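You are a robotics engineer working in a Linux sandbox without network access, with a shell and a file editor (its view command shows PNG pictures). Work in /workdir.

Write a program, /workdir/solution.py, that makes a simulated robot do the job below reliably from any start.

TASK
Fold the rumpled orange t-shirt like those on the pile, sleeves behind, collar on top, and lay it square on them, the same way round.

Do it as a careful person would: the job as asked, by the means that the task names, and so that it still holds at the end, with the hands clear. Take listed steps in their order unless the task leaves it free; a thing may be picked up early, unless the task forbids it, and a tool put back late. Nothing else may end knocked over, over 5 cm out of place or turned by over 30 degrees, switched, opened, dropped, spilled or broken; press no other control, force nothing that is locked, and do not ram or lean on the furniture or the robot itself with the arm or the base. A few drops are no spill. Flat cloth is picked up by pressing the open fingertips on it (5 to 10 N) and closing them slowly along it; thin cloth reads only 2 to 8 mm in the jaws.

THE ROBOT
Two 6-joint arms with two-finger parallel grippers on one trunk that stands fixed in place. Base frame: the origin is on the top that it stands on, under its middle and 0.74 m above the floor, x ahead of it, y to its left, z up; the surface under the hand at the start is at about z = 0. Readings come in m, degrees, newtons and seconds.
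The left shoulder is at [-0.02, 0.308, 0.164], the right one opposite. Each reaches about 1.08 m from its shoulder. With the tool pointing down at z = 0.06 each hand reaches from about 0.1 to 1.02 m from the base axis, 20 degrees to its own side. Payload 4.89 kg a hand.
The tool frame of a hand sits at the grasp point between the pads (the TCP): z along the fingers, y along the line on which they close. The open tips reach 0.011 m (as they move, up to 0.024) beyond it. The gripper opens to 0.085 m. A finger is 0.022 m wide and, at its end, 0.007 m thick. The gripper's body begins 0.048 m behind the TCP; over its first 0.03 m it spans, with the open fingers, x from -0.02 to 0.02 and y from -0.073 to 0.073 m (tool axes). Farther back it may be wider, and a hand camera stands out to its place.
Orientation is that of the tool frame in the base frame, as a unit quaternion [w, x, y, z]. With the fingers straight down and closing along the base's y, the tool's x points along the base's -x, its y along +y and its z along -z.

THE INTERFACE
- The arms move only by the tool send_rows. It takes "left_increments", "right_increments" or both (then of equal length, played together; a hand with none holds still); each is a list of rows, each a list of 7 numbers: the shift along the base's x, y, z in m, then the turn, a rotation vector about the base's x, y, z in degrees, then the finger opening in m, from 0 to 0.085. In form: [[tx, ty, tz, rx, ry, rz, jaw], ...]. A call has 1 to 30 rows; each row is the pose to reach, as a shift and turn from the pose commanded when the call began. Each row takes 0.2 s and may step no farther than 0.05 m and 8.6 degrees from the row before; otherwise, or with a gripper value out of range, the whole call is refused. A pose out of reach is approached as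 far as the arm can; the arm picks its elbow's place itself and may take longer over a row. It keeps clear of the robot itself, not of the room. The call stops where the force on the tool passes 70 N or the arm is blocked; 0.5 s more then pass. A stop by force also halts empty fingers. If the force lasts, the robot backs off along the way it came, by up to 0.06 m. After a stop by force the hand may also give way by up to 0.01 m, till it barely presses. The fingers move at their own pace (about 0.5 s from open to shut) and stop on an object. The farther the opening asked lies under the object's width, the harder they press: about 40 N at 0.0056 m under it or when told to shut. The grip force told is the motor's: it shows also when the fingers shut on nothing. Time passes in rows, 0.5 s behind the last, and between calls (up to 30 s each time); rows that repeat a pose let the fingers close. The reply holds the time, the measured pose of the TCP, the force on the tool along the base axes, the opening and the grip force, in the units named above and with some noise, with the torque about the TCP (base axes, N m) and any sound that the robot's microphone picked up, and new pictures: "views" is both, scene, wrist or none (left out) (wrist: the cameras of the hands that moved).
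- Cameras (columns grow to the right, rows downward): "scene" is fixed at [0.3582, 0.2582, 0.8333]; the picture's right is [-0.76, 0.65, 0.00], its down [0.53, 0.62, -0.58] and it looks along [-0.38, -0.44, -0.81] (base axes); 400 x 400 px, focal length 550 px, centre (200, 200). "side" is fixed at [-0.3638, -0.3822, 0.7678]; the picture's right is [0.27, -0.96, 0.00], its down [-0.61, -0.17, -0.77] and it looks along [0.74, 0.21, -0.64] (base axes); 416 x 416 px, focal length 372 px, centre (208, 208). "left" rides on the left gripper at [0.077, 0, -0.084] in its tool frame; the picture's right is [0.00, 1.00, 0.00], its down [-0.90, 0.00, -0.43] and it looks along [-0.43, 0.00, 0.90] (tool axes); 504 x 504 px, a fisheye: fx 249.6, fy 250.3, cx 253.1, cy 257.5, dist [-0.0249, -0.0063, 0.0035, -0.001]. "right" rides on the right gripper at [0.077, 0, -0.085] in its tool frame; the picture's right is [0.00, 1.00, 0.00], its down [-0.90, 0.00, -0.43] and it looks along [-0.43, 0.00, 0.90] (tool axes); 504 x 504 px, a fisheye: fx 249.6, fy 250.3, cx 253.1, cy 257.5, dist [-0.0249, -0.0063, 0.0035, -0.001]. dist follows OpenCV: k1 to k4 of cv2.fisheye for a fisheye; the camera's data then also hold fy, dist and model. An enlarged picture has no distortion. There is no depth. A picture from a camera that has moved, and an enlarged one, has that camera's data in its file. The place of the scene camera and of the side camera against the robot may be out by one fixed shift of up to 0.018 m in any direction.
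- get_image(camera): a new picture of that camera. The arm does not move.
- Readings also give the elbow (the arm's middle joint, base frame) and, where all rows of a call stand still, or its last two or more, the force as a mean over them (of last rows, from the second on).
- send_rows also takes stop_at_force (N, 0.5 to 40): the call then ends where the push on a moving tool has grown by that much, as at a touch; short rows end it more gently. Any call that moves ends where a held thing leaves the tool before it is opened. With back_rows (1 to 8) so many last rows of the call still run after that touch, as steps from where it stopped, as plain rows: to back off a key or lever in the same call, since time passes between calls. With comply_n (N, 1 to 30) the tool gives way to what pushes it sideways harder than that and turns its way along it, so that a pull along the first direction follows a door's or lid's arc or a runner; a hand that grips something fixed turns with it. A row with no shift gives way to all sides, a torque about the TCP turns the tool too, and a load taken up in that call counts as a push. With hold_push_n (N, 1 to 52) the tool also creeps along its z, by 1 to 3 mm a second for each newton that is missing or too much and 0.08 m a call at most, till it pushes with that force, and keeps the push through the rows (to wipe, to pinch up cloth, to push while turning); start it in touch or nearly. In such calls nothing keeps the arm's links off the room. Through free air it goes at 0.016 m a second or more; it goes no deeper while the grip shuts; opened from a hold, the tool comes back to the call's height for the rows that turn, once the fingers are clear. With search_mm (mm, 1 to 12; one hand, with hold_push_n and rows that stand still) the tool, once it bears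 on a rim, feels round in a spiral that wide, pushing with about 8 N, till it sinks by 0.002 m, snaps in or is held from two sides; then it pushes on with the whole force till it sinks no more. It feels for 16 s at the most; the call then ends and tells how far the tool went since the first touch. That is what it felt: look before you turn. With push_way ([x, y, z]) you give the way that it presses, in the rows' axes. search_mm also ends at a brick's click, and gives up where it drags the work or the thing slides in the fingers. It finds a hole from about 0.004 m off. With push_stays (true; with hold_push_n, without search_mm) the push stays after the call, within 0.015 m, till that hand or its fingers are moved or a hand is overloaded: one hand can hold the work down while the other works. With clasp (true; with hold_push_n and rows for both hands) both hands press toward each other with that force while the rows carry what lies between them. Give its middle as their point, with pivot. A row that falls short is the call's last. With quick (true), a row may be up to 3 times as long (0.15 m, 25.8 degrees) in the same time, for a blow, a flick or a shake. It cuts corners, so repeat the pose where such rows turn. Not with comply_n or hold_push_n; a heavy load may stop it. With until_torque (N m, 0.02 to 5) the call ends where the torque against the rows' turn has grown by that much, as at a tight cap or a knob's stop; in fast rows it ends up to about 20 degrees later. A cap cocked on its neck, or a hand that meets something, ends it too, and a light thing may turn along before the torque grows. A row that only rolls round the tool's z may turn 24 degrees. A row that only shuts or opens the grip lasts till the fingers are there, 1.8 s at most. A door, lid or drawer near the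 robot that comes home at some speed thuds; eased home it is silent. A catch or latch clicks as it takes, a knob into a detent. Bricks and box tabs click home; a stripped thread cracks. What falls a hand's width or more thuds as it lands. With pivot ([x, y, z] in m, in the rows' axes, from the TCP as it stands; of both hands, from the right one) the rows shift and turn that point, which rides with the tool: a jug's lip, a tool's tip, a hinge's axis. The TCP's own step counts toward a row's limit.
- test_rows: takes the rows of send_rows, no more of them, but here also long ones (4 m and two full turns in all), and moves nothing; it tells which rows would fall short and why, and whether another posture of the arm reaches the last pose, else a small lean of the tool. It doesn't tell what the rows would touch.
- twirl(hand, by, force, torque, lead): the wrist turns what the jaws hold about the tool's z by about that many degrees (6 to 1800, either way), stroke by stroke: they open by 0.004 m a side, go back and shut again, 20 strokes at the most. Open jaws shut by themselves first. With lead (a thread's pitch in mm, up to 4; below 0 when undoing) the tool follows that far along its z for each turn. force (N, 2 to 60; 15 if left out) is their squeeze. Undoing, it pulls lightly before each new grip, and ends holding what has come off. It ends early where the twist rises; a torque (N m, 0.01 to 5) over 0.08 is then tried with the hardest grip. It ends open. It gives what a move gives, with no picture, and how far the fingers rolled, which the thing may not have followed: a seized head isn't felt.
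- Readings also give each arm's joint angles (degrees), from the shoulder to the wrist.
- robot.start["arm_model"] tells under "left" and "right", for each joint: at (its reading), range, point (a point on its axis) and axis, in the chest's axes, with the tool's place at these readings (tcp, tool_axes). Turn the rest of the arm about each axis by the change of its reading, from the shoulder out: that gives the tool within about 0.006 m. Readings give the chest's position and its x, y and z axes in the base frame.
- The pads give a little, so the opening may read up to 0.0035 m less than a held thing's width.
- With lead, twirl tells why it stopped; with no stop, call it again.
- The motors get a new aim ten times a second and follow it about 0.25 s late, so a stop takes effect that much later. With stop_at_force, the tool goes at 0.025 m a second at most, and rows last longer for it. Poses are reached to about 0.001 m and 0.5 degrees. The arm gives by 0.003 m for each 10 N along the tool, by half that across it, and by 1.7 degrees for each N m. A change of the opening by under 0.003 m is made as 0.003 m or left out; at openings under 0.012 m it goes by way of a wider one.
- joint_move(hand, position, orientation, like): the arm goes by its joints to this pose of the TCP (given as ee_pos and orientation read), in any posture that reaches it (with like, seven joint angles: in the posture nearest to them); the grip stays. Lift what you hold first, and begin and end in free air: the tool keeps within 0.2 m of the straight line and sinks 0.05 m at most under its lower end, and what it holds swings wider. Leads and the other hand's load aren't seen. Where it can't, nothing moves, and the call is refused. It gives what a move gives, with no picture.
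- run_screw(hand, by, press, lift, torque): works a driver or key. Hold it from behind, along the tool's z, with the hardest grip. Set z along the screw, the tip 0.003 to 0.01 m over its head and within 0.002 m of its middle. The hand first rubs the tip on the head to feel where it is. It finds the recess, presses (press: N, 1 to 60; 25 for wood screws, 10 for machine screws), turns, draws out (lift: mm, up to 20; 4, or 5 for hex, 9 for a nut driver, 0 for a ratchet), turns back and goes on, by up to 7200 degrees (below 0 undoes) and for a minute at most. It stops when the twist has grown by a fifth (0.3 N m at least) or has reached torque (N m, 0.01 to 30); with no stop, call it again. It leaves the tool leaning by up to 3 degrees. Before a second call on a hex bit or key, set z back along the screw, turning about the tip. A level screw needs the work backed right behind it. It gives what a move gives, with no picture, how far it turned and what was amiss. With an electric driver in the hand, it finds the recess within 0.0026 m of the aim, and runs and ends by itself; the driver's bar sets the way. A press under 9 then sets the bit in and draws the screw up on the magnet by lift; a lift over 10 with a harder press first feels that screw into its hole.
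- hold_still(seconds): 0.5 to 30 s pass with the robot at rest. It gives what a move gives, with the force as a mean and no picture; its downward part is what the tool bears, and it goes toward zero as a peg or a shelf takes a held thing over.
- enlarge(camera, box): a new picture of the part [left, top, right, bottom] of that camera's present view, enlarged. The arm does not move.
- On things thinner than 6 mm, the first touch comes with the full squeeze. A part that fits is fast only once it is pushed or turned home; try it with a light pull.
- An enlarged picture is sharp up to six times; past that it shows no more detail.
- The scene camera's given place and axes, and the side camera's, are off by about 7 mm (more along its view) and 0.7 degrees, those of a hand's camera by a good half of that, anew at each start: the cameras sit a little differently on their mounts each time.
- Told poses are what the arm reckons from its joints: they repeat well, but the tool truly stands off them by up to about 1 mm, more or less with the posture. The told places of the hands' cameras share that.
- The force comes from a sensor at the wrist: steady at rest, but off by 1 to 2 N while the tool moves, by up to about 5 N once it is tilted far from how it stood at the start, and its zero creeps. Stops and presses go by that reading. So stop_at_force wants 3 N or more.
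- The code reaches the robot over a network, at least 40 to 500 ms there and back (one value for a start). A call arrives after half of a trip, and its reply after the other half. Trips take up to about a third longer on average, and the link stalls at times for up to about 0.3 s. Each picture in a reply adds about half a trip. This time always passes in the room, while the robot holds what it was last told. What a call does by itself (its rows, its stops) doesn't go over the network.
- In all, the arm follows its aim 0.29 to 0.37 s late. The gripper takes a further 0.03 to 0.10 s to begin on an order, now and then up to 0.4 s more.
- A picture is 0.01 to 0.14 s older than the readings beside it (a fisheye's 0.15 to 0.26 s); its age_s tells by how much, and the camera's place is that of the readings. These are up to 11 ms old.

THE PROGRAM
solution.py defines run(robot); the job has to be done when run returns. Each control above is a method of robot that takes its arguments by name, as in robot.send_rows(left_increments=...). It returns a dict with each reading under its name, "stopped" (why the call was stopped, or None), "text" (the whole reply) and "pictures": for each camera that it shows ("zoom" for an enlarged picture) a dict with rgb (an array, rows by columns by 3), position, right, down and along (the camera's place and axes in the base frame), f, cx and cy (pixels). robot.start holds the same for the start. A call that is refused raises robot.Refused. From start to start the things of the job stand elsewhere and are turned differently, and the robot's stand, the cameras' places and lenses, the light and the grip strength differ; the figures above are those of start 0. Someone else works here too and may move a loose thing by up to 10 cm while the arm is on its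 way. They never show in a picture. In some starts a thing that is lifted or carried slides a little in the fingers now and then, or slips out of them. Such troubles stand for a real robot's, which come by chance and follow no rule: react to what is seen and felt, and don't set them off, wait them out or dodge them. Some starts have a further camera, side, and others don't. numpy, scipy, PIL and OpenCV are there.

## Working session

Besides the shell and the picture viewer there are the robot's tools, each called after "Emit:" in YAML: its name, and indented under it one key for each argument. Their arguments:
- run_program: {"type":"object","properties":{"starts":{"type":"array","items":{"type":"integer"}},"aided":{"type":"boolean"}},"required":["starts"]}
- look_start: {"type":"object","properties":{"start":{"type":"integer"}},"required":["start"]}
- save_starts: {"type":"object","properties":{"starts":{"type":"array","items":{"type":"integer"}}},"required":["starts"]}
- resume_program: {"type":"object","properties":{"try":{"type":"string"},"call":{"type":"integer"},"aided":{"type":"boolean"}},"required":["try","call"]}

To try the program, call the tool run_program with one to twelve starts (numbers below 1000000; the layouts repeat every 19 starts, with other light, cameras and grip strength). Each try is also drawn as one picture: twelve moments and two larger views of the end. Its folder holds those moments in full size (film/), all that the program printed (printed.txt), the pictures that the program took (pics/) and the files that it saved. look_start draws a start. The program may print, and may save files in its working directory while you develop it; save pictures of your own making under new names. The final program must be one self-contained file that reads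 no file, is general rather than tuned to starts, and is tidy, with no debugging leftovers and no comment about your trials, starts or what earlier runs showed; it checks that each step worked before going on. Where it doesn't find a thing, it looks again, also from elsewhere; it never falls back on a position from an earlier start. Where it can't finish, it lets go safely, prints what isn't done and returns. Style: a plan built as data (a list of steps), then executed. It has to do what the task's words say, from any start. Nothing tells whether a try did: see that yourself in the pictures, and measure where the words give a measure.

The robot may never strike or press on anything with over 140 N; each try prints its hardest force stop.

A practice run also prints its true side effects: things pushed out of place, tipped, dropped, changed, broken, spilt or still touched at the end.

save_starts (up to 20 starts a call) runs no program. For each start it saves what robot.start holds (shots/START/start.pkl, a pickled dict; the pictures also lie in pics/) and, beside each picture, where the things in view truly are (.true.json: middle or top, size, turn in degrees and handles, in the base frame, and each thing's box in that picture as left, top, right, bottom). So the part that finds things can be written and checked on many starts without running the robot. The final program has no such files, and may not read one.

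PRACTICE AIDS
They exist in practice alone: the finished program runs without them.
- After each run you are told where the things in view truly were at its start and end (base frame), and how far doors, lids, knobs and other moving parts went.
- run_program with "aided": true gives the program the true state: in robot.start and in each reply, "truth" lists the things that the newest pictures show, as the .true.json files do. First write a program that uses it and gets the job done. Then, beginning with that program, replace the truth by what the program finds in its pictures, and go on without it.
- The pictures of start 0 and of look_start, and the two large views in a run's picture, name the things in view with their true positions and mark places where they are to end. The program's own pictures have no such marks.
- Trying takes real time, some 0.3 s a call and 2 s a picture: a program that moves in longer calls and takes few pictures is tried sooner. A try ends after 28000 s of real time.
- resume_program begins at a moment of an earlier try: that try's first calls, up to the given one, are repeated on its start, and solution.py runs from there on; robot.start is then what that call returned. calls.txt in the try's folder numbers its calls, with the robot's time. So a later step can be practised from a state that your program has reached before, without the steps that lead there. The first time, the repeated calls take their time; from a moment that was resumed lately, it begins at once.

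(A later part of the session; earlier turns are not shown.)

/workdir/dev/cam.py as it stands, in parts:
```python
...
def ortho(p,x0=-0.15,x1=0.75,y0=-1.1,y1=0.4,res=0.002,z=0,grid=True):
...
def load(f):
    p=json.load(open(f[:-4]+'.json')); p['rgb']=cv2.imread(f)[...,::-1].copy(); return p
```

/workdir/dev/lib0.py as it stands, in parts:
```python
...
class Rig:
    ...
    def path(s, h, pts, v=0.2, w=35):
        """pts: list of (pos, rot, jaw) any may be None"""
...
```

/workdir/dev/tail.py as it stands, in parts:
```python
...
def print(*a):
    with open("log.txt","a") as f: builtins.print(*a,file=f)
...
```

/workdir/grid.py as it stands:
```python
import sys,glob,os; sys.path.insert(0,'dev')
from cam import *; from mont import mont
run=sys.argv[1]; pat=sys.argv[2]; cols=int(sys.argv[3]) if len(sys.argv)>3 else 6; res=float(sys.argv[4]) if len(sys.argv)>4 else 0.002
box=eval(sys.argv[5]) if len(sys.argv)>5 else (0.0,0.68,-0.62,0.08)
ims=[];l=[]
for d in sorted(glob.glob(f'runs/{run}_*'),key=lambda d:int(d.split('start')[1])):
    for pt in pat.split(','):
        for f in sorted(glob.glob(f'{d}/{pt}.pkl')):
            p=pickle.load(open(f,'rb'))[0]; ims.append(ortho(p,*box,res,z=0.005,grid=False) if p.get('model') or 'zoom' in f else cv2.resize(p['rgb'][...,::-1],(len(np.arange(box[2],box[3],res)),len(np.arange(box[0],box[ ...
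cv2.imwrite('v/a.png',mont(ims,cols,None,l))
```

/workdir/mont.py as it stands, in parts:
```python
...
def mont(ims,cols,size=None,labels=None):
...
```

```bash
cd /workdir; python3 grid.py 010 'p00[3-7]_right' 5 0.0021 '(-0.02,0.68,-0.62,0.1)'; python3 -c "
import cv2; a=cv2.imread('v/a.png'); h=a.shape[0]//2; print(a.shape)"; for d in runs/010_*; do echo $d; ls $d/*.pkl | xargs -n1 basename | tr '\n' ' '; echo; grep -v '^#' $d/log.txt | cut -c1-200 | head -30; done
```

```text
(2004, 1715, 3)
runs/010_start0
p001_right.pkl p002_right.pkl p003_right.pkl p004_right.pkl p005_right.pkl p006_right.pkl p007_right.pkl p008_left.pkl p009_right.pkl 
span 0.4380133571709129
    [[0.552, -0.192, 0.002], [0.262, -0.297, 0.008], [0.092, -0.097, 0.014], [0.494, 0.016, 0.013]] [ 0.307 -0.017  0.002] 0.044
    [[0.539, -0.433, 0.002], [0.257, -0.509, 0.009], [0.149, -0.239, 0.001], [0.49, -0.144, 0.001]] [ 0.271 -0.072  0.002] 0.031
length 0.41872425293980764
    [[0.487, -0.433, 0.002], [0.258, -0.509, 0.009], [0.149, -0.239, 0.001], [0.355, -0.191, 0.023]] [ 0.277 -0.075  0.002] 0.038
    [[0.474, -0.429, 0.002], [0.342, -0.483, 0.019], [0.257, -0.203, 0.011], [0.338, -0.194, 0.023]] [ 0.259 -0.078  0.002] 0.048
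    [[0.479, -0.432, 0.002], [0.363, -0.474, 0.011], [0.312, -0.343, 0.024], [0.399, -0.294, 0.018]] [ 0.4   -0.441  0.029] 0.051
{'name': array('orange t-shirt', dtype='<U14'), 'centre': array([ 0.111, -0.622,  0.064]), 'corners': array([[ 0.18 , -0.721,  0.075],
       [ 0.232, -0.492,  0.01 ],
       [ 0.208, -0.468,  0.004],
       [-0.011, -0.711,  0.067]]), 'top_z': array(0.131), 'own_corners': array([[ 0.208, -0.468,  0.004],
       [ 0.241, -0.556,  0.018],
       [-0.011, -0.69 ,  0.036],
       [ 0.088, -0.681,  0.067]]), 'lies_open': array(0.29), 'neck': array([ 0.193, -0.707,  0.071])}
runs/010_start13
p001_right.pkl p002_right.pkl p003_right.pkl p004_right.pkl p005_right.pkl p006_right.pkl p007_right.pkl p008_left.pkl p009_right.pkl 
span 0.42992847877102003
    [[0.577, -0.179, 0.003], [0.288, -0.253, 0.01], [0.144, -0.07, 0.003], [0.538, 0.042, 0.011]] [0.353 0.018 0.002] 0.044
    [[0.586, -0.414, 0.002], [0.306, -0.489, 0.012], [0.23, -0.22, 0.001], [0.552, -0.104, 0.001]] [ 0.343 -0.071  0.002] 0.033
length 0.3941944317212002
    [[0.536, -0.428, 0.002], [0.315, -0.494, 0.012], [0.23, -0.22, 0.001], [0.403, -0.146, 0.013]] [ 0.35  -0.071  0.002] 0.044
    [[0.535, -0.425, 0.002], [0.359, -0.477, 0.017], [0.297, -0.202, 0.01], [0.386, -0.149, 0.013]] [ 0.332 -0.074  0.002] 0.044
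    [[0.549, -0.427, 0.002], [0.362, -0.483, 0.017], [0.319, -0.368, 0.026], [0.419, -0.296, 0.045]] [ 0.326 -0.368  0.031] 0.054
{'name': array('orange t-shirt', dtype='<U14'), 'centre': array([ 0.387, -0.34 ,  0.016]), 'corners': array([[ 0.338, -0.49 ,  0.002],
       [ 0.555, -0.426,  0.01 ],
       [ 0.456, -0.236,  0.003],
       [ 0.303, -0.266,  0.022]]), 'top_z': array(0.054), 'own_corners': array([[ 0.549, -0.427,  0.002],
       [ 0.362, -0.483,  0.017],
       [ 0.319, -0.368,  0.026],
       [ 0.419, -0.296,  0.045]]), 'lies_open': array(0.33), 'neck': array([ 0.326, -0.368,  0.031])}
runs/010_start16
p001_right.pkl p002_right.pkl p003_right.pkl p004_right.pkl p005_right.pkl p006_right.pkl p007_right.pkl p008_left.pkl p009_right.pkl 
span 0.43718189275824576
    [[0.593, -0.167, 0.002], [0.3, -0.269, 0.007], [0.141, -0.085, 0.008], [0.538, 0.033, 0.013]] [ 0.341 -0.031  0.031] 0.043
    [[0.587, -0.417, 0.002], [0.301, -0.486, 0.012], [0.224, -0.202, 0.001], [0.536, -0.121, 0.001]] [ 0.343 -0.049  0.002] 0.036
length 0.4149786139067892
    [[0.53, -0.433, 0.019], [0.306, -0.487, 0.012], [0.224, -0.203, 0.001], [0.425, -0.156, 0.025]] [ 0.346 -0.051  0.002] 0.04
    [[0.511, -0.441, 0.02], [0.361, -0.471, 0.021], [0.294, -0.181, 0.011], [0.416, -0.16, 0.025]] [ 0.333 -0.058  0.002] 0.047
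    [[0.506, -0.418, 0.01], [0.365, -0.453, 0.015], [0.293, -0.327, 0.02], [0.469, -0.291, 0.021]] [ 0.447 -0.428  0.007] 0.047
{'name': array('orange t-shirt', dtype='<U14'), 'centre': array([ 0.257, -0.589,  0.073]), 'corners': array([[ 0.143, -0.682,  0.067],
       [ 0.433, -0.564,  0.004],
       [ 0.357, -0.501,  0.029],
       [ 0.115, -0.665,  0.061]]), 'top_z': array(0.128), 'own_corners': array([[ 0.432, -0.554,  0.008],
       [ 0.355, -0.553,  0.011],
       [ 0.123, -0.674,  0.057],
       [ 0.254, -0.64 ,  0.063]]), 'lies_open': array(0.24), 'neck': array([ 0.28 , -0.583,  0.081])}
runs/010_start2
p001_right.pkl p002_right.pkl p003_right.pkl p004_right.pkl p005_right.pkl p006_right.pkl p007_right.pkl p008_left.pkl p009_right.pkl 
span 0.435479621285022
    [[0.582, -0.176, 0.002], [0.301, -0.266, 0.009], [0.128, -0.071, 0.014], [0.543, 0.043, 0.019]] [ 0.346 -0.07   0.037] 0.047
    [[0.59, -0.419, 0.002], [0.304, -0.486, 0.004], [0.229, -0.195, 0.001], [0.534, -0.13, 0.011]] [ 0.33  -0.051  0.002] 0.03
length 0.41820001195600176
    [[0.527, -0.42, 0.004], [0.303, -0.483, 0.003], [0.229, -0.195, 0.001], [0.425, -0.163, 0.023]] [ 0.343 -0.048  0.002] 0.041
    [[0.499, -0.422, 0.009], [0.357, -0.466, 0.014], [0.271, -0.184, 0.014], [0.399, -0.167, 0.024]] [ 0.311 -0.057  0.002] 0.041
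    [[0.491, -0.414, 0.018], [0.35, -0.46, 0.011], [0.308, -0.351, 0.017], [0.44, -0.279, 0.017]] [ 0.412 -0.384  0.036] 0.053
{'name': array('orange t-shirt', dtype='<U14'), 'centre': array([ 0.176, -0.635,  0.085]), 'corners': array([[ 0.246, -0.732,  0.066],
       [ 0.286, -0.643,  0.033],
       [ 0.19 , -0.525,  0.048],
       [ 0.064, -0.653,  0.092]]), 'top_z': array(0.134), 'own_corners': array([[ 0.262, -0.598,  0.042],
       [ 0.277, -0.657,  0.027],
       [ 0.245, -0.719,  0.069],
       [ 0.196, -0.535,  0.063]]), 'lies_open': array(0.22), 'neck': array([ 0.225, -0.616,  0.096])}
runs/010_start3
p001_right.pkl p002_right.pkl p003_right.pkl p004_right.pkl p005_right.pkl 
span 0.4340222825612617
    [[0.525, -0.186, 0.003], [0.243, -0.281, 0.01], [0.074, -0.099, 0.002], [0.486, 0.016, 0.015]] [0.286 0.    0.002] 0.04
    [[0.536, -0.433, 0.002], [0.257, -0.505, 0.012], [0.171, -0.219, 0.001], [0.501, -0.101, 0.002]] [ 0.288 -0.069  0.002] 0.031
length 0.41445415910568445
    [[0.49, -0.435, 0.002], [0.265, -0.508, 0.011], [0.171, -0.22, 0.001], [0.337, -0.152, 0.021]] [ 0.292 -0.072  0.002] 0.037
   ! left hand out of reach, approached as far as the arm can: row 13 (row 13: the arm would meet the other arm; short by 0.025 m and 4.0 degrees)
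   ! right hand out of reach, approached as far as the arm can: row 13 (row 13: the arm would meet the other arm; short by 0.019 m and 5.0 degrees)
Traceback (most recent call last):
  File "solution.py", line 497, in run
    try: trial(Spy(robot))
         ~~~~~^^^^^^^^^^^^
  File "solution.py", line 435, in trial
    y=a.pinch(pin); a.carry({h:p.later for h,p in pin.items()},y); a.let_go(HANDS)
  File "solution.py", line 357, in pinch
    self.move(ways)
    ~~~~~~~~~^^^^^^
  File "solution.py", line 272, in move
    return self.play(rows, **options)
           ~~~~~~~~~^^^^^^^^^^^^^^^^^
  File "solution.py", line 290, in play
    raise Setback("an arm stopped short: " + str(self.reading["stopped"] or "out of reach"))
<run_path>.Setback: an arm stopped short: out of reach

runs/010_start7
p001_right.pkl p002_right.pkl p003_right.pkl p004_right.pkl p005_right.pkl p006_right.pkl p007_right.pkl p008_left.pkl p009_right.pkl 
span 0.435721220673764
    [[0.535, -0.188, 0.003], [0.252, -0.287, 0.006], [0.076, -0.103, 0.008], [0.488, 0.02, 0.012]] [ 0.286 -0.007  0.005] 0.039
    [[0.53, -0.435, 0.002], [0.256, -0.508, 0.011], [0.122, -0.272, 0.001], [0.516, -0.12, 0.006]] [ 0.294 -0.102  0.002] 0.031
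length 0.3825326783426483
    [[0.497, -0.451, 0.002], [0.264, -0.516, 0.012], [0.122, -0.272, 0.001], [0.329, -0.157, 0.021]] [ 0.294 -0.102  0.002] 0.04
    [[0.498, -0.459, 0.002], [0.323, -0.502, 0.018], [0.296, -0.218, 0.013], [0.35, -0.161, 0.02]] [ 0.31  -0.102  0.002] 0.05
    [[0.507, -0.485, 0.002], [0.323, -0.512, 0.019], [0.298, -0.364, 0.013], [0.391, -0.351, 0.006]] [ 0.398 -0.436  0.036] 0.06
{'name': array('orange t-shirt', dtype='<U14'), 'centre': array([ 0.108, -0.625,  0.076]), 'corners': array([[ 0.132, -0.761,  0.072],
       [ 0.214, -0.604,  0.049],
       [ 0.15 , -0.502,  0.034],
       [-0.012, -0.642,  0.083]]), 'top_z': array(0.114), 'own_corners': array([[ 0.182, -0.629,  0.02 ],
       [ 0.171, -0.624,  0.064],
       [ 0.125, -0.676,  0.063],
       [ 0.162, -0.526,  0.002]]), 'lies_open': array(0.26), 'neck': array([ 0.166, -0.681,  0.068])}
```

View /workdir/v/a.png

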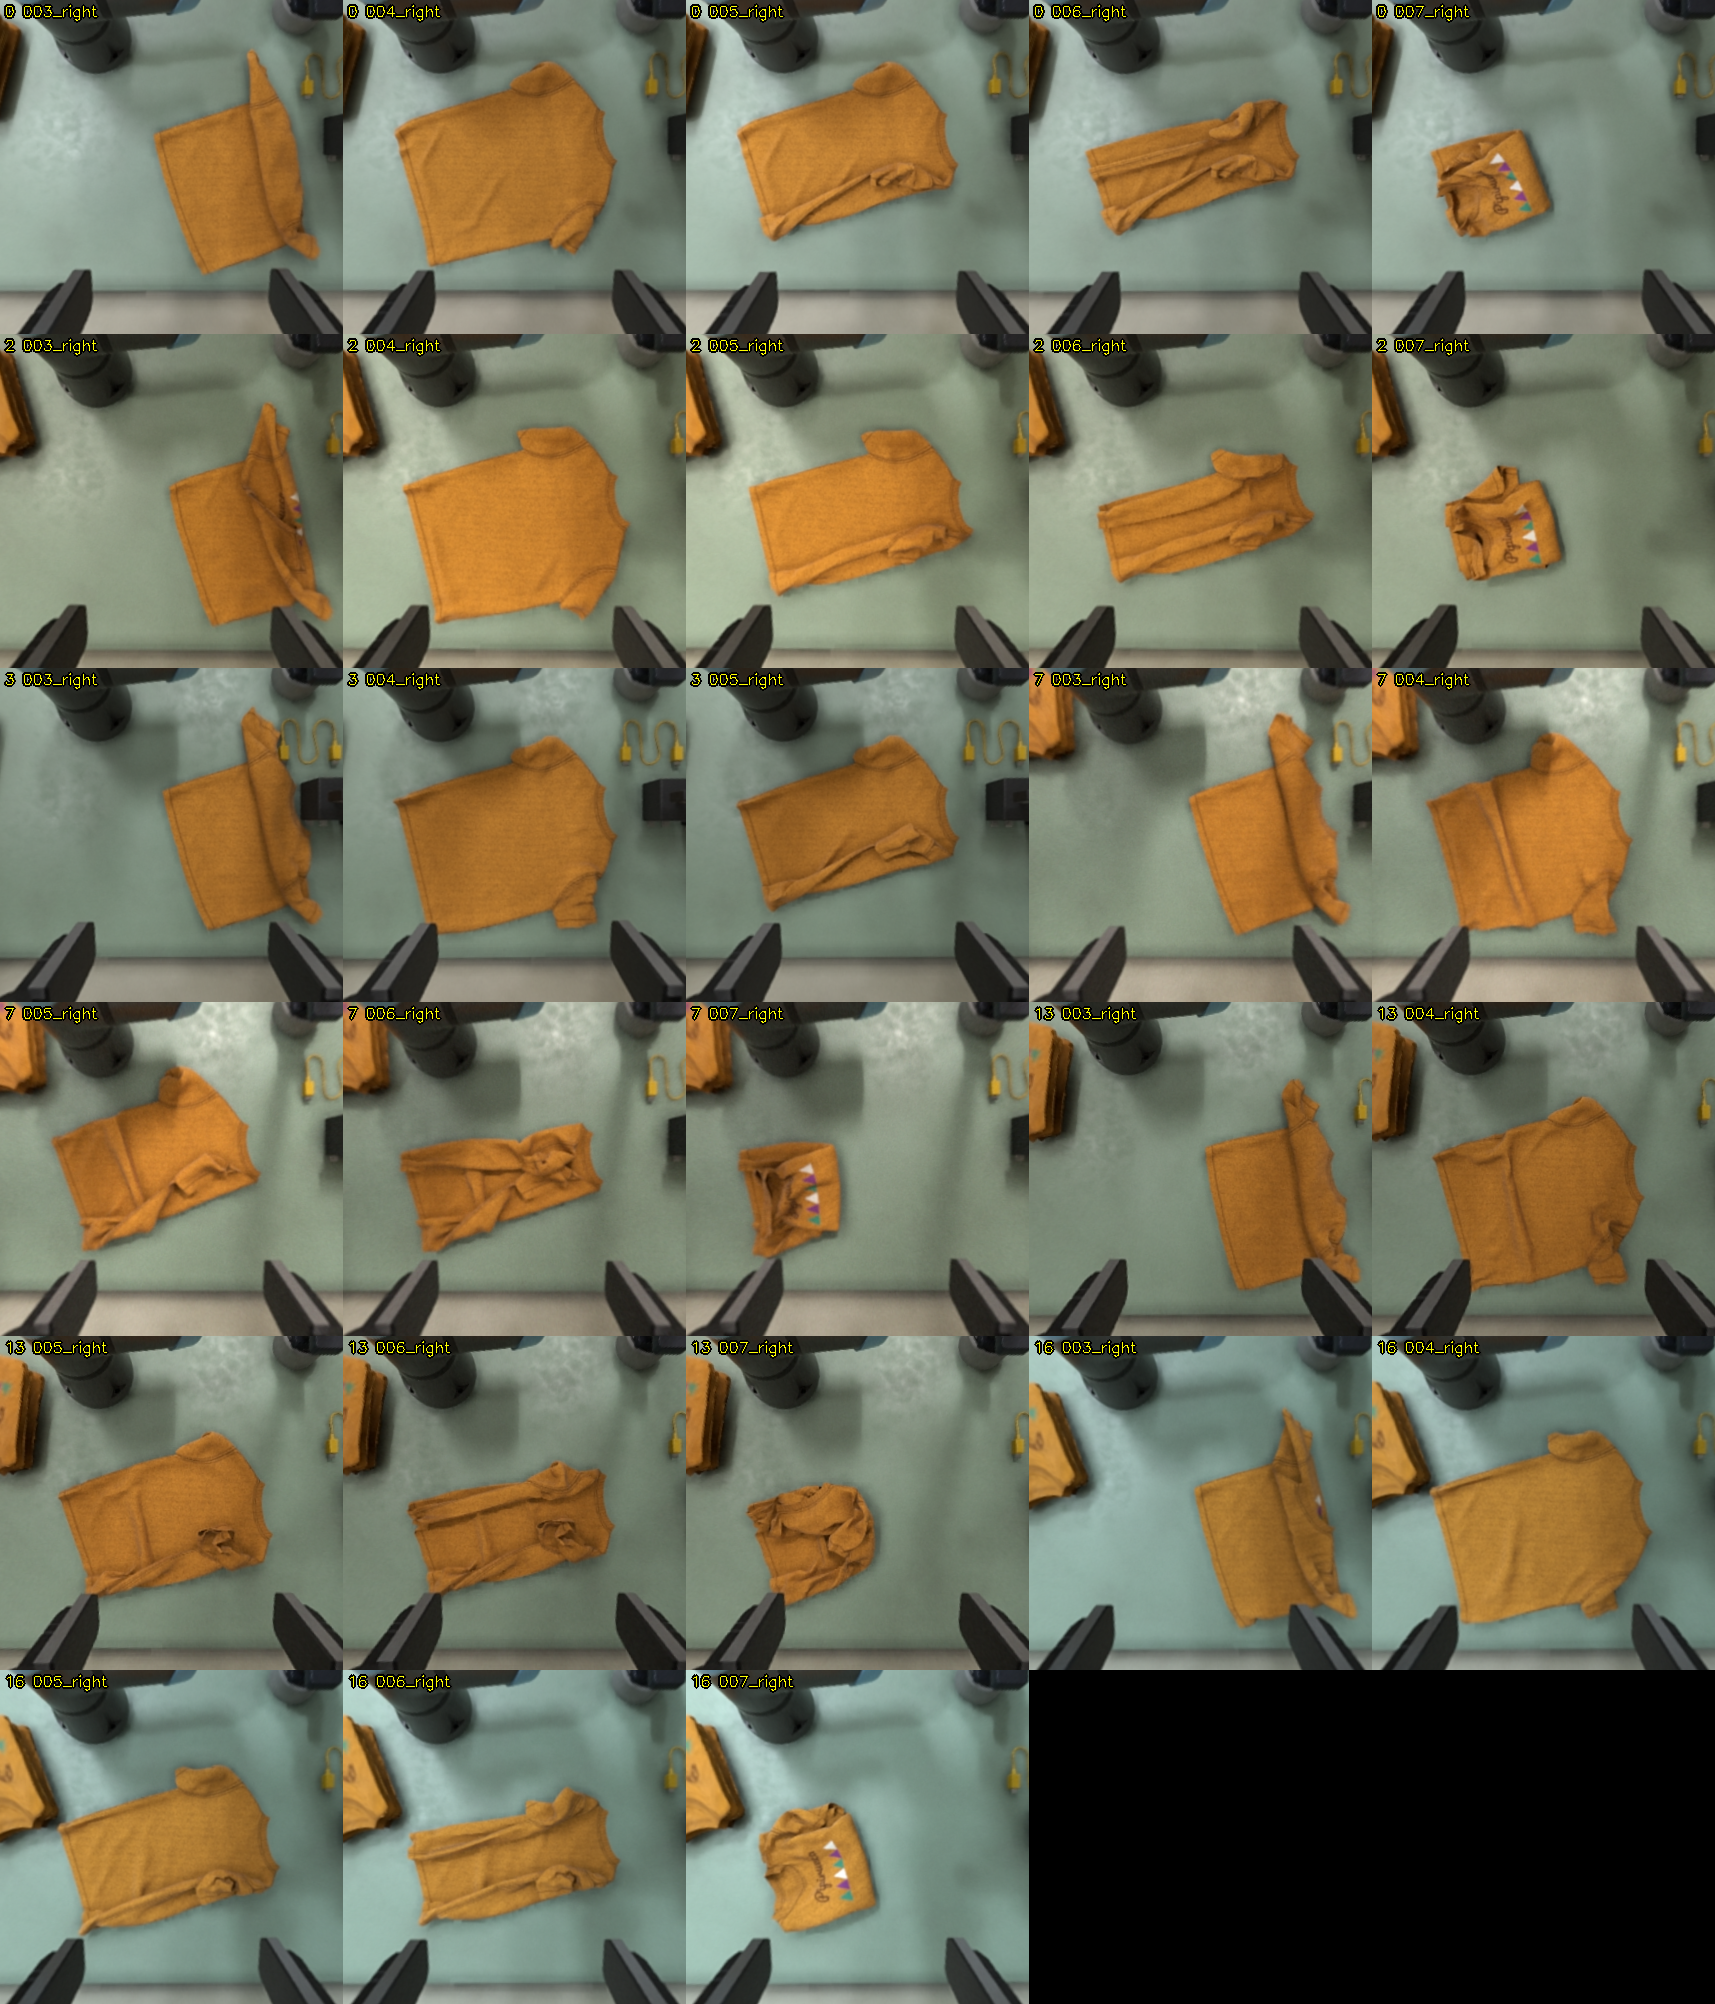

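```bash
cd /workdir; cat mont.py; python3 - <<'E'
import sys,glob,pickle,cv2; sys.path.insert(0,'dev')
from cam import *; from mont import mont
ims=[];l=[]
for s in (0,16,7,2):
    for f in ('p007_right','p008_left','p009_right'):
        p=pickle.load(open(f'runs/010_start{s}/{f}.pkl','rb'))[0]
        im=p['rgb'][...,::-1]
        if f=='p007_right': im=ortho(p,0.22,0.6,-0.58,-0.2,0.38/504,z=0.02,grid=False)
        ims.append(cv2.resize(im,(504,504))); l.append(f'{s} {f}')
cv2.imwrite('v/a.png',mont(ims,3,None,l))
E
```

```text
import sys,cv2,numpy as np
def mont(ims,cols,size=None,labels=None):
    out=[]
    for i,im in enumerate(ims):
        if isinstance(im,str): im=cv2.imread(im)
        if im is None: im=np.zeros((100,100,3),np.uint8)
        if size:
            s=min(size[0]/im.shape[1],size[1]/im.shape[0]); im=cv2.resize(im,None,fx=s,fy=s,interpolation=cv2.INTER_AREA if s<1 else cv2.INTER_CUBIC)
            b=np.zeros((size[1],size[0],3),np.uint8); b[:im.shape[0],:im.shape[1]]=im[:size[1],:size[0]]; im=b
        if labels: cv2.putText(im,str(labels[i]),(4,16),0,0.5,(0,0,0),3);cv2.putText(im,str(labels[i]),(4,16),0,0.5,(0,255,255),1)
        out.append(im)
    while len(out)%cols: out.append(np.zeros_like(out[0]))
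    return np.vstack([np.hstack(out[i:i+cols]) for i in range(0,len(out),cols)])
if __name__=='__main__':
    o,cols,s=sys.argv[1],int(sys.argv[2]),int(sys.argv[3]); fs=sys.argv[4:]
    cv2.imwrite(o,mont(fs,cols,(s,s),[f.split('/')[-1][:-4] for f in fs]))
```

View /workdir/v/a.png

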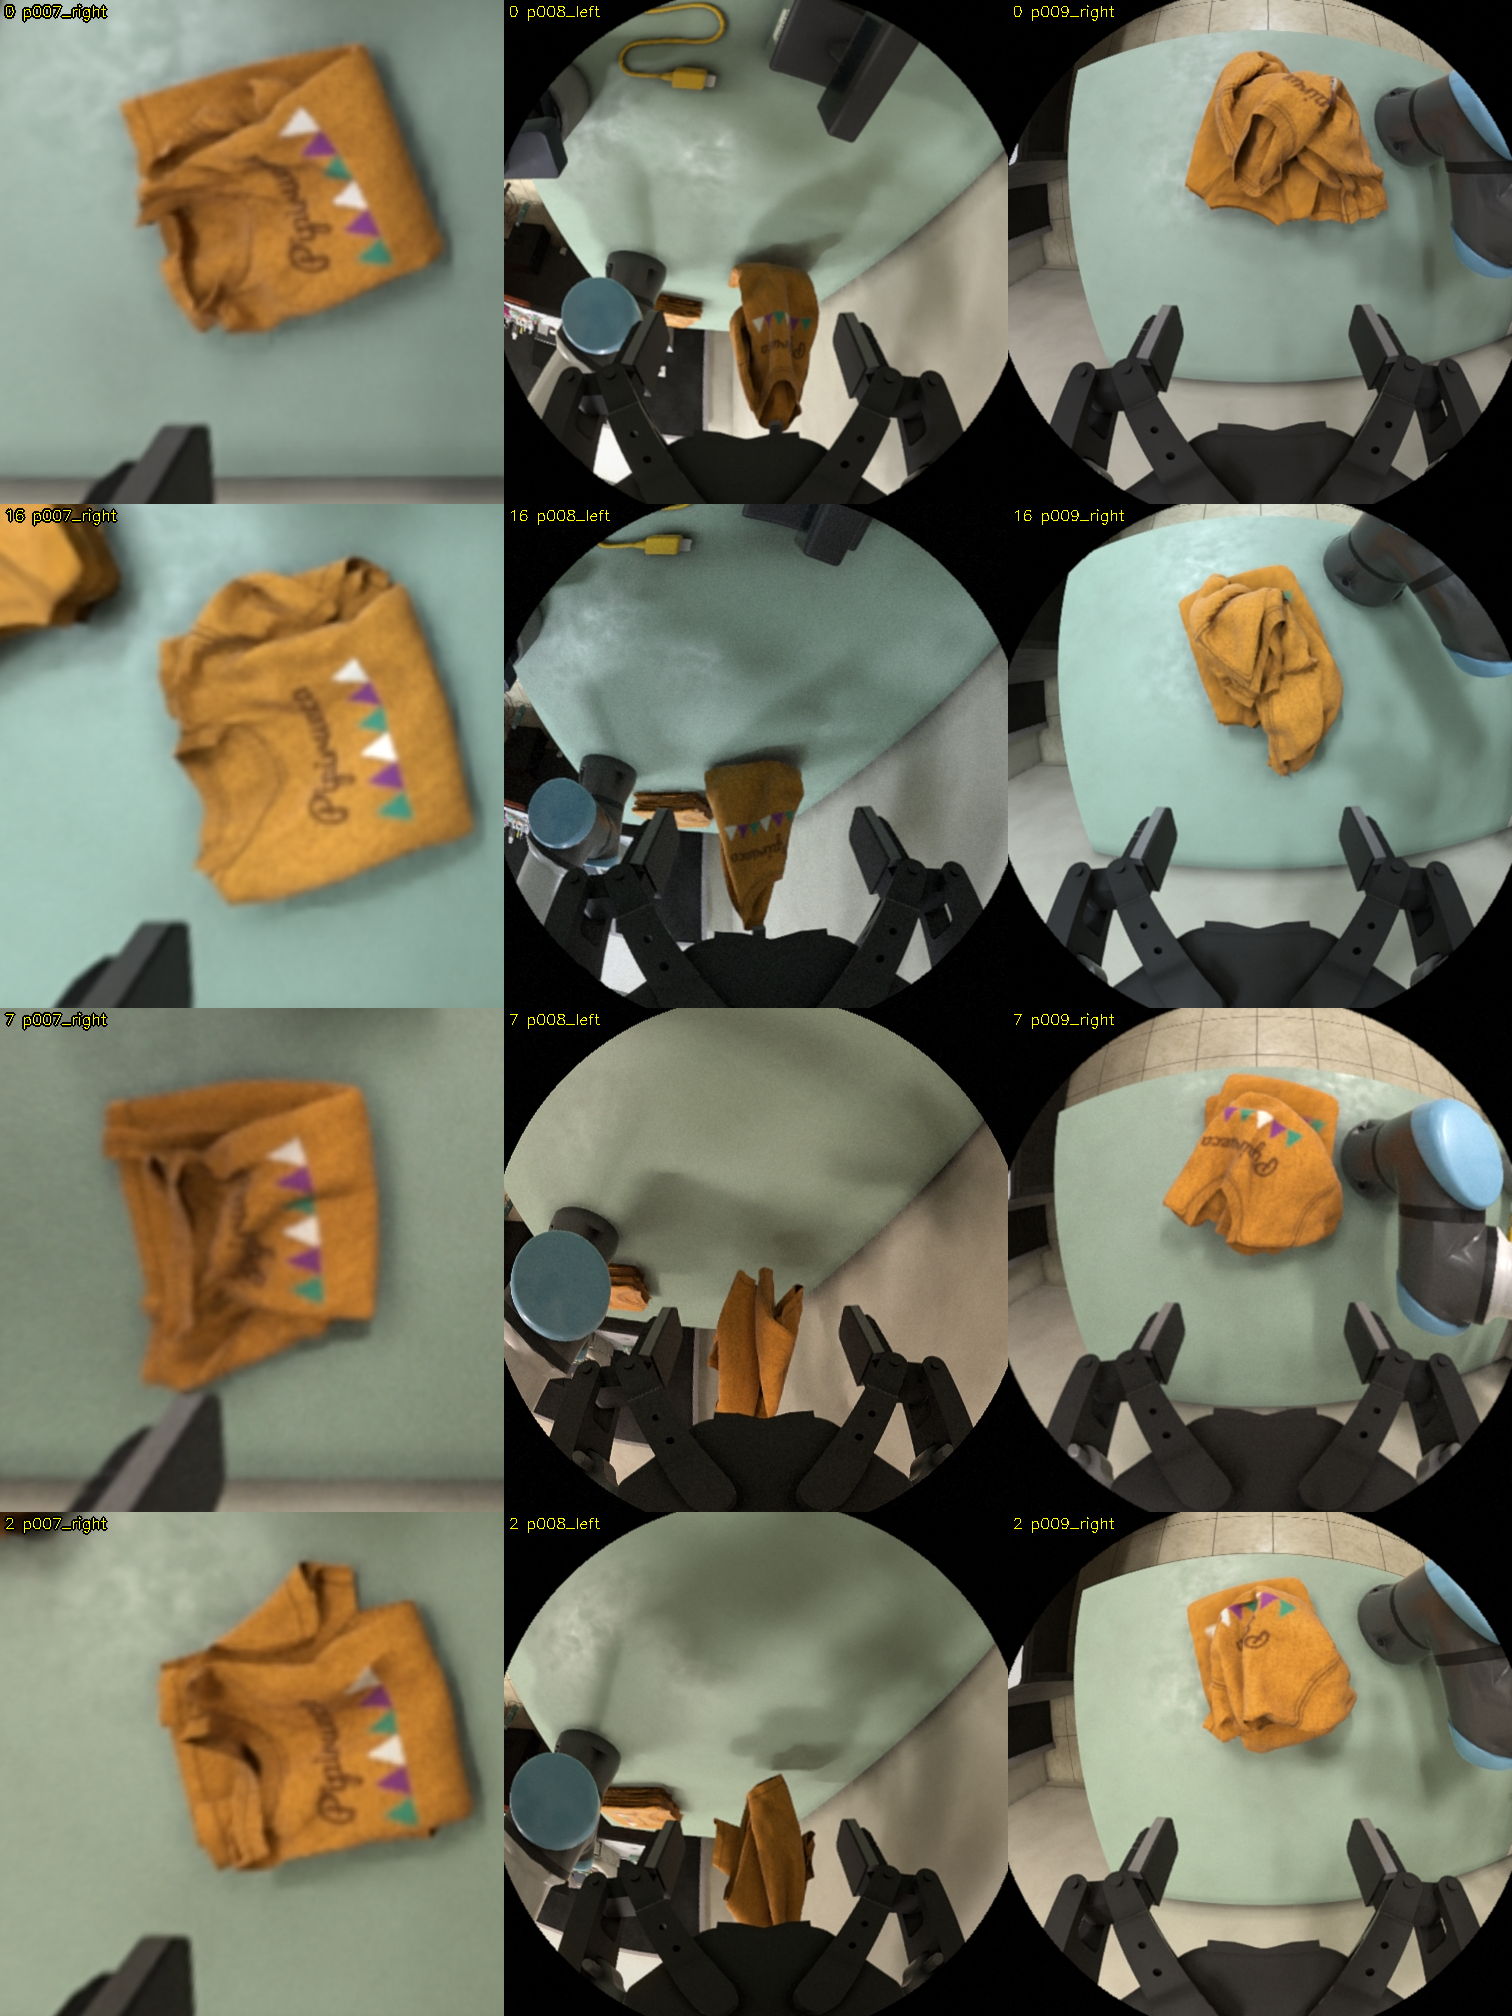

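```bash
cd /workdir; python3 - <<'E'
import sys,glob,pickle,cv2; sys.path.insert(0,'dev')
from cam import *; from mont import mont
ims=[];l=[]
for s in (0,16,2):
    for f in ('p003_right','p004_right','p006_right'):
        p=pickle.load(open(f'runs/010_start{s}/{f}.pkl','rb'))[0]
        o=0.05*(s!=0)
        im=ortho(p,0.05+o,0.6+o,-0.55,0.05,0.001,z=0.005,grid=False)
        ims.append(im); l.append(f'{s} {f}')
cv2.imwrite('v/a.png',mont(ims,3,None,l))
E
grep '^#' runs/010_start0/log.txt | cut -c1-170 | sed -n '17,48p'
```

```text
#17 t=38.8 real=4 cpu=0.1 n=13 L [0.36, 0.12, 0.323] F[0.4, 0.3, -0.6] w0.0852 g0.1 R [0.363, -0.25, 0.362] F[-0.1, -0.4, -0.4] w0.0848 g0.0 
#18 pic 3 right
#19 t=42.9 real=6 cpu=0.6 n=13 L [0.531, -0.185, 0.03] F[1.3, -0.2, -0.8] w0.0404 g0.0 R [0.274, -0.287, 0.03] F[0.3, 0.1, 0.3] w0.0404 g0.2 
#20 t=44.2 real=7 cpu=0.0 n=3 L [0.531, -0.186, 0.026] F[0.3, 1.5, 7.9] w0.0408 g1.7 R [0.274, -0.287, 0.026] F[0.7, -0.4, 0.7] w0.0404 g0.5 
#21 t=49.9 real=42 cpu=0.0 n=1 L [0.53, -0.186, 0.028] F[-0.9, -3.0, 10.6] w0.0043 g8.1 R [0.275, -0.287, 0.027] F[2.5, 1.0, 3.5] w0.0032 g39.6 
#22 t=56.3 real=51 cpu=0.1 n=28 L [0.511, -0.422, 0.029] F[1.2, 1.0, 1.5] w0.0043 g7.2 R [0.268, -0.494, 0.033] F[0.9, 1.1, 1.2] w0.0032 g39.0 
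#23 t=58.2 real=12 cpu=0.0 n=5 L [0.513, -0.421, 0.108] F[2.0, -0.2, -2.0] w0.0404 g0.0 R [0.268, -0.494, 0.112] F[0.2, 0.1, -1.0] w0.04 g0.0 
#24 t=61.9 real=4 cpu=0.2 n=14 L [0.359, 0.12, 0.322] F[0.0, -0.2, -0.4] w0.0852 g0.0 R [0.363, -0.25, 0.363] F[0.4, -0.1, -0.3] w0.0848 g0.0 
#25 pic 4 right
#26 t=65.8 real=8 cpu=0.5 n=13 L [0.479, -0.148, 0.03] F[-0.8, 0.2, 0.1] w0.0404 g0.1 R [0.521, -0.424, 0.03] F[-0.1, 0.2, 0.4] w0.0404 g0.1 
#27 t=67.1 real=13 cpu=0.0 n=3 L [0.48, -0.148, 0.026] F[-0.2, 1.3, 6.6] w0.0408 g1.0 R [0.521, -0.423, 0.026] F[-0.2, -0.2, 3.1] w0.0404 g0.3 
#28 t=72.8 real=57 cpu=0.0 n=1 L [0.48, -0.149, 0.028] F[-1.4, -0.3, 8.5] w0.0043 g39.6 R [0.522, -0.424, 0.028] F[-0.8, 0.7, 7.1] w0.0036 g12.0 
#29 t=75.2 real=28 cpu=0.1 n=8 L [0.345, -0.189, 0.038] F[0.0, -1.0, 0.4] w0.0043 g39.9 R [0.469, -0.442, 0.038] F[0.4, 0.4, 0.0] w0.0036 g12.4 
#30 t=77.1 real=17 cpu=0.0 n=5 L [0.345, -0.189, 0.117] F[-0.2, 0.2, -0.4] w0.0404 g0.0 R [0.468, -0.442, 0.118] F[-0.1, -0.2, -0.5] w0.0404 g0.1 
#31 t=80.0 real=11 cpu=0.1 n=10 L [0.36, 0.12, 0.322] F[-0.6, 0.5, -0.1] w0.0852 g0.0 R [0.363, -0.25, 0.362] F[0.3, 0.3, -0.6] w0.0852 g0.0 
#32 pic 5 right
#33 t=84.9 real=11 cpu=0.7 n=17 L [0.16, -0.226, 0.029] F[1.7, 0.4, 0.9] w0.0404 g0.1 R [0.266, -0.503, 0.028] F[1.2, -1.0, 0.2] w0.04 g0.0 
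#34 t=86.2 real=11 cpu=0.0 n=3 L [0.16, -0.226, 0.028] F[1.0, 0.9, 4.8] w0.0408 g0.5 R [0.266, -0.503, 0.026] F[0.2, 0.0, 6.4] w0.0404 g0.4 
#35 t=87.3 real=14 cpu=0.0 n=1 L [0.16, -0.227, 0.029] F[0.3, 0.0, 7.7] w0.006 g39.8 R [0.267, -0.504, 0.027] F[0.7, -1.6, 10.6] w0.0029 g39.4 
#36 t=89.5 real=26 cpu=0.0 n=7 L [0.259, -0.201, 0.038] F[-0.7, -0.1, 3.0] w0.006 g39.6 R [0.318, -0.478, 0.038] F[0.6, 0.2, 1.0] w0.0029 g39.7 
#37 t=91.6 real=20 cpu=0.0 n=5 L [0.259, -0.201, 0.117] F[-0.6, 0.8, 0.2] w0.04 g0.2 R [0.318, -0.478, 0.118] F[0.3, -0.5, -0.4] w0.04 g0.0 
#38 t=95.0 real=6 cpu=0.1 n=13 L [0.36, 0.12, 0.322] F[-1.1, -0.4, -0.8] w0.0852 g0.1 R [0.363, -0.25, 0.362] F[0.0, -0.1, -0.6] w0.0852 g0.1 
#39 pic 6 right
#40 t=100.9 real=11 cpu=0.3 n=24 L [0.322, -0.07, 0.033] F[0.0, -0.5, 0.0] w0.04 g0.0 R [0.195, -0.117, 0.031] F[0.0, -0.2, 0.4] w0.0396 g0.0 
#41 t=102.2 real=13 cpu=0.0 n=3 L [0.322, -0.069, 0.027] F[0.0, -0.4, -0.3] w0.04 g0.4 R [0.195, -0.116, 0.026] F[-0.1, -0.3, 1.4] w0.0396 g0.0 
#42 t=108.0 real=56 cpu=0.0 n=1 L [0.322, -0.07, 0.028] F[0.3, -0.2, 2.4] w0.0019 g15.9 R [0.195, -0.117, 0.028] F[0.5, -0.5, 4.1] w0.0032 g39.5 
#43 t=111.7 real=44 cpu=0.1 n=14 L [0.453, -0.392, 0.047] F[0.0, 1.0, 0.6] w0.0019 g15.2 R [0.33, -0.446, 0.047] F[0.1, 0.3, 1.4] w0.0032 g39.8 
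#44 t=113.6 real=21 cpu=0.0 n=5 L [0.453, -0.392, 0.127] F[0.5, 0.2, -0.4] w0.04 g0.0 R [0.33, -0.446, 0.126] F[0.7, 0.3, -0.4] w0.04 g0.1 
#45 t=119.0 real=11 cpu=0.2 n=22 L [0.36, 0.12, 0.322] F[0.1, -0.5, -0.2] w0.0848 g0.0 R [0.364, -0.25, 0.362] F[0.0, -0.1, -0.6] w0.0848 g0.1 
#46 pic 7 right
#47 t=124.7 real=9 cpu=0.1 n=24 R [0.396, -0.428, 0.039] F[0.1, 0.1, 0.3] w0.0496 g0.1 
#48 t=126.0 real=12 cpu=0.0 n=3 R [0.396, -0.428, 0.034] F[0.5, 0.1, 0.6] w0.0496 g0.0 
```

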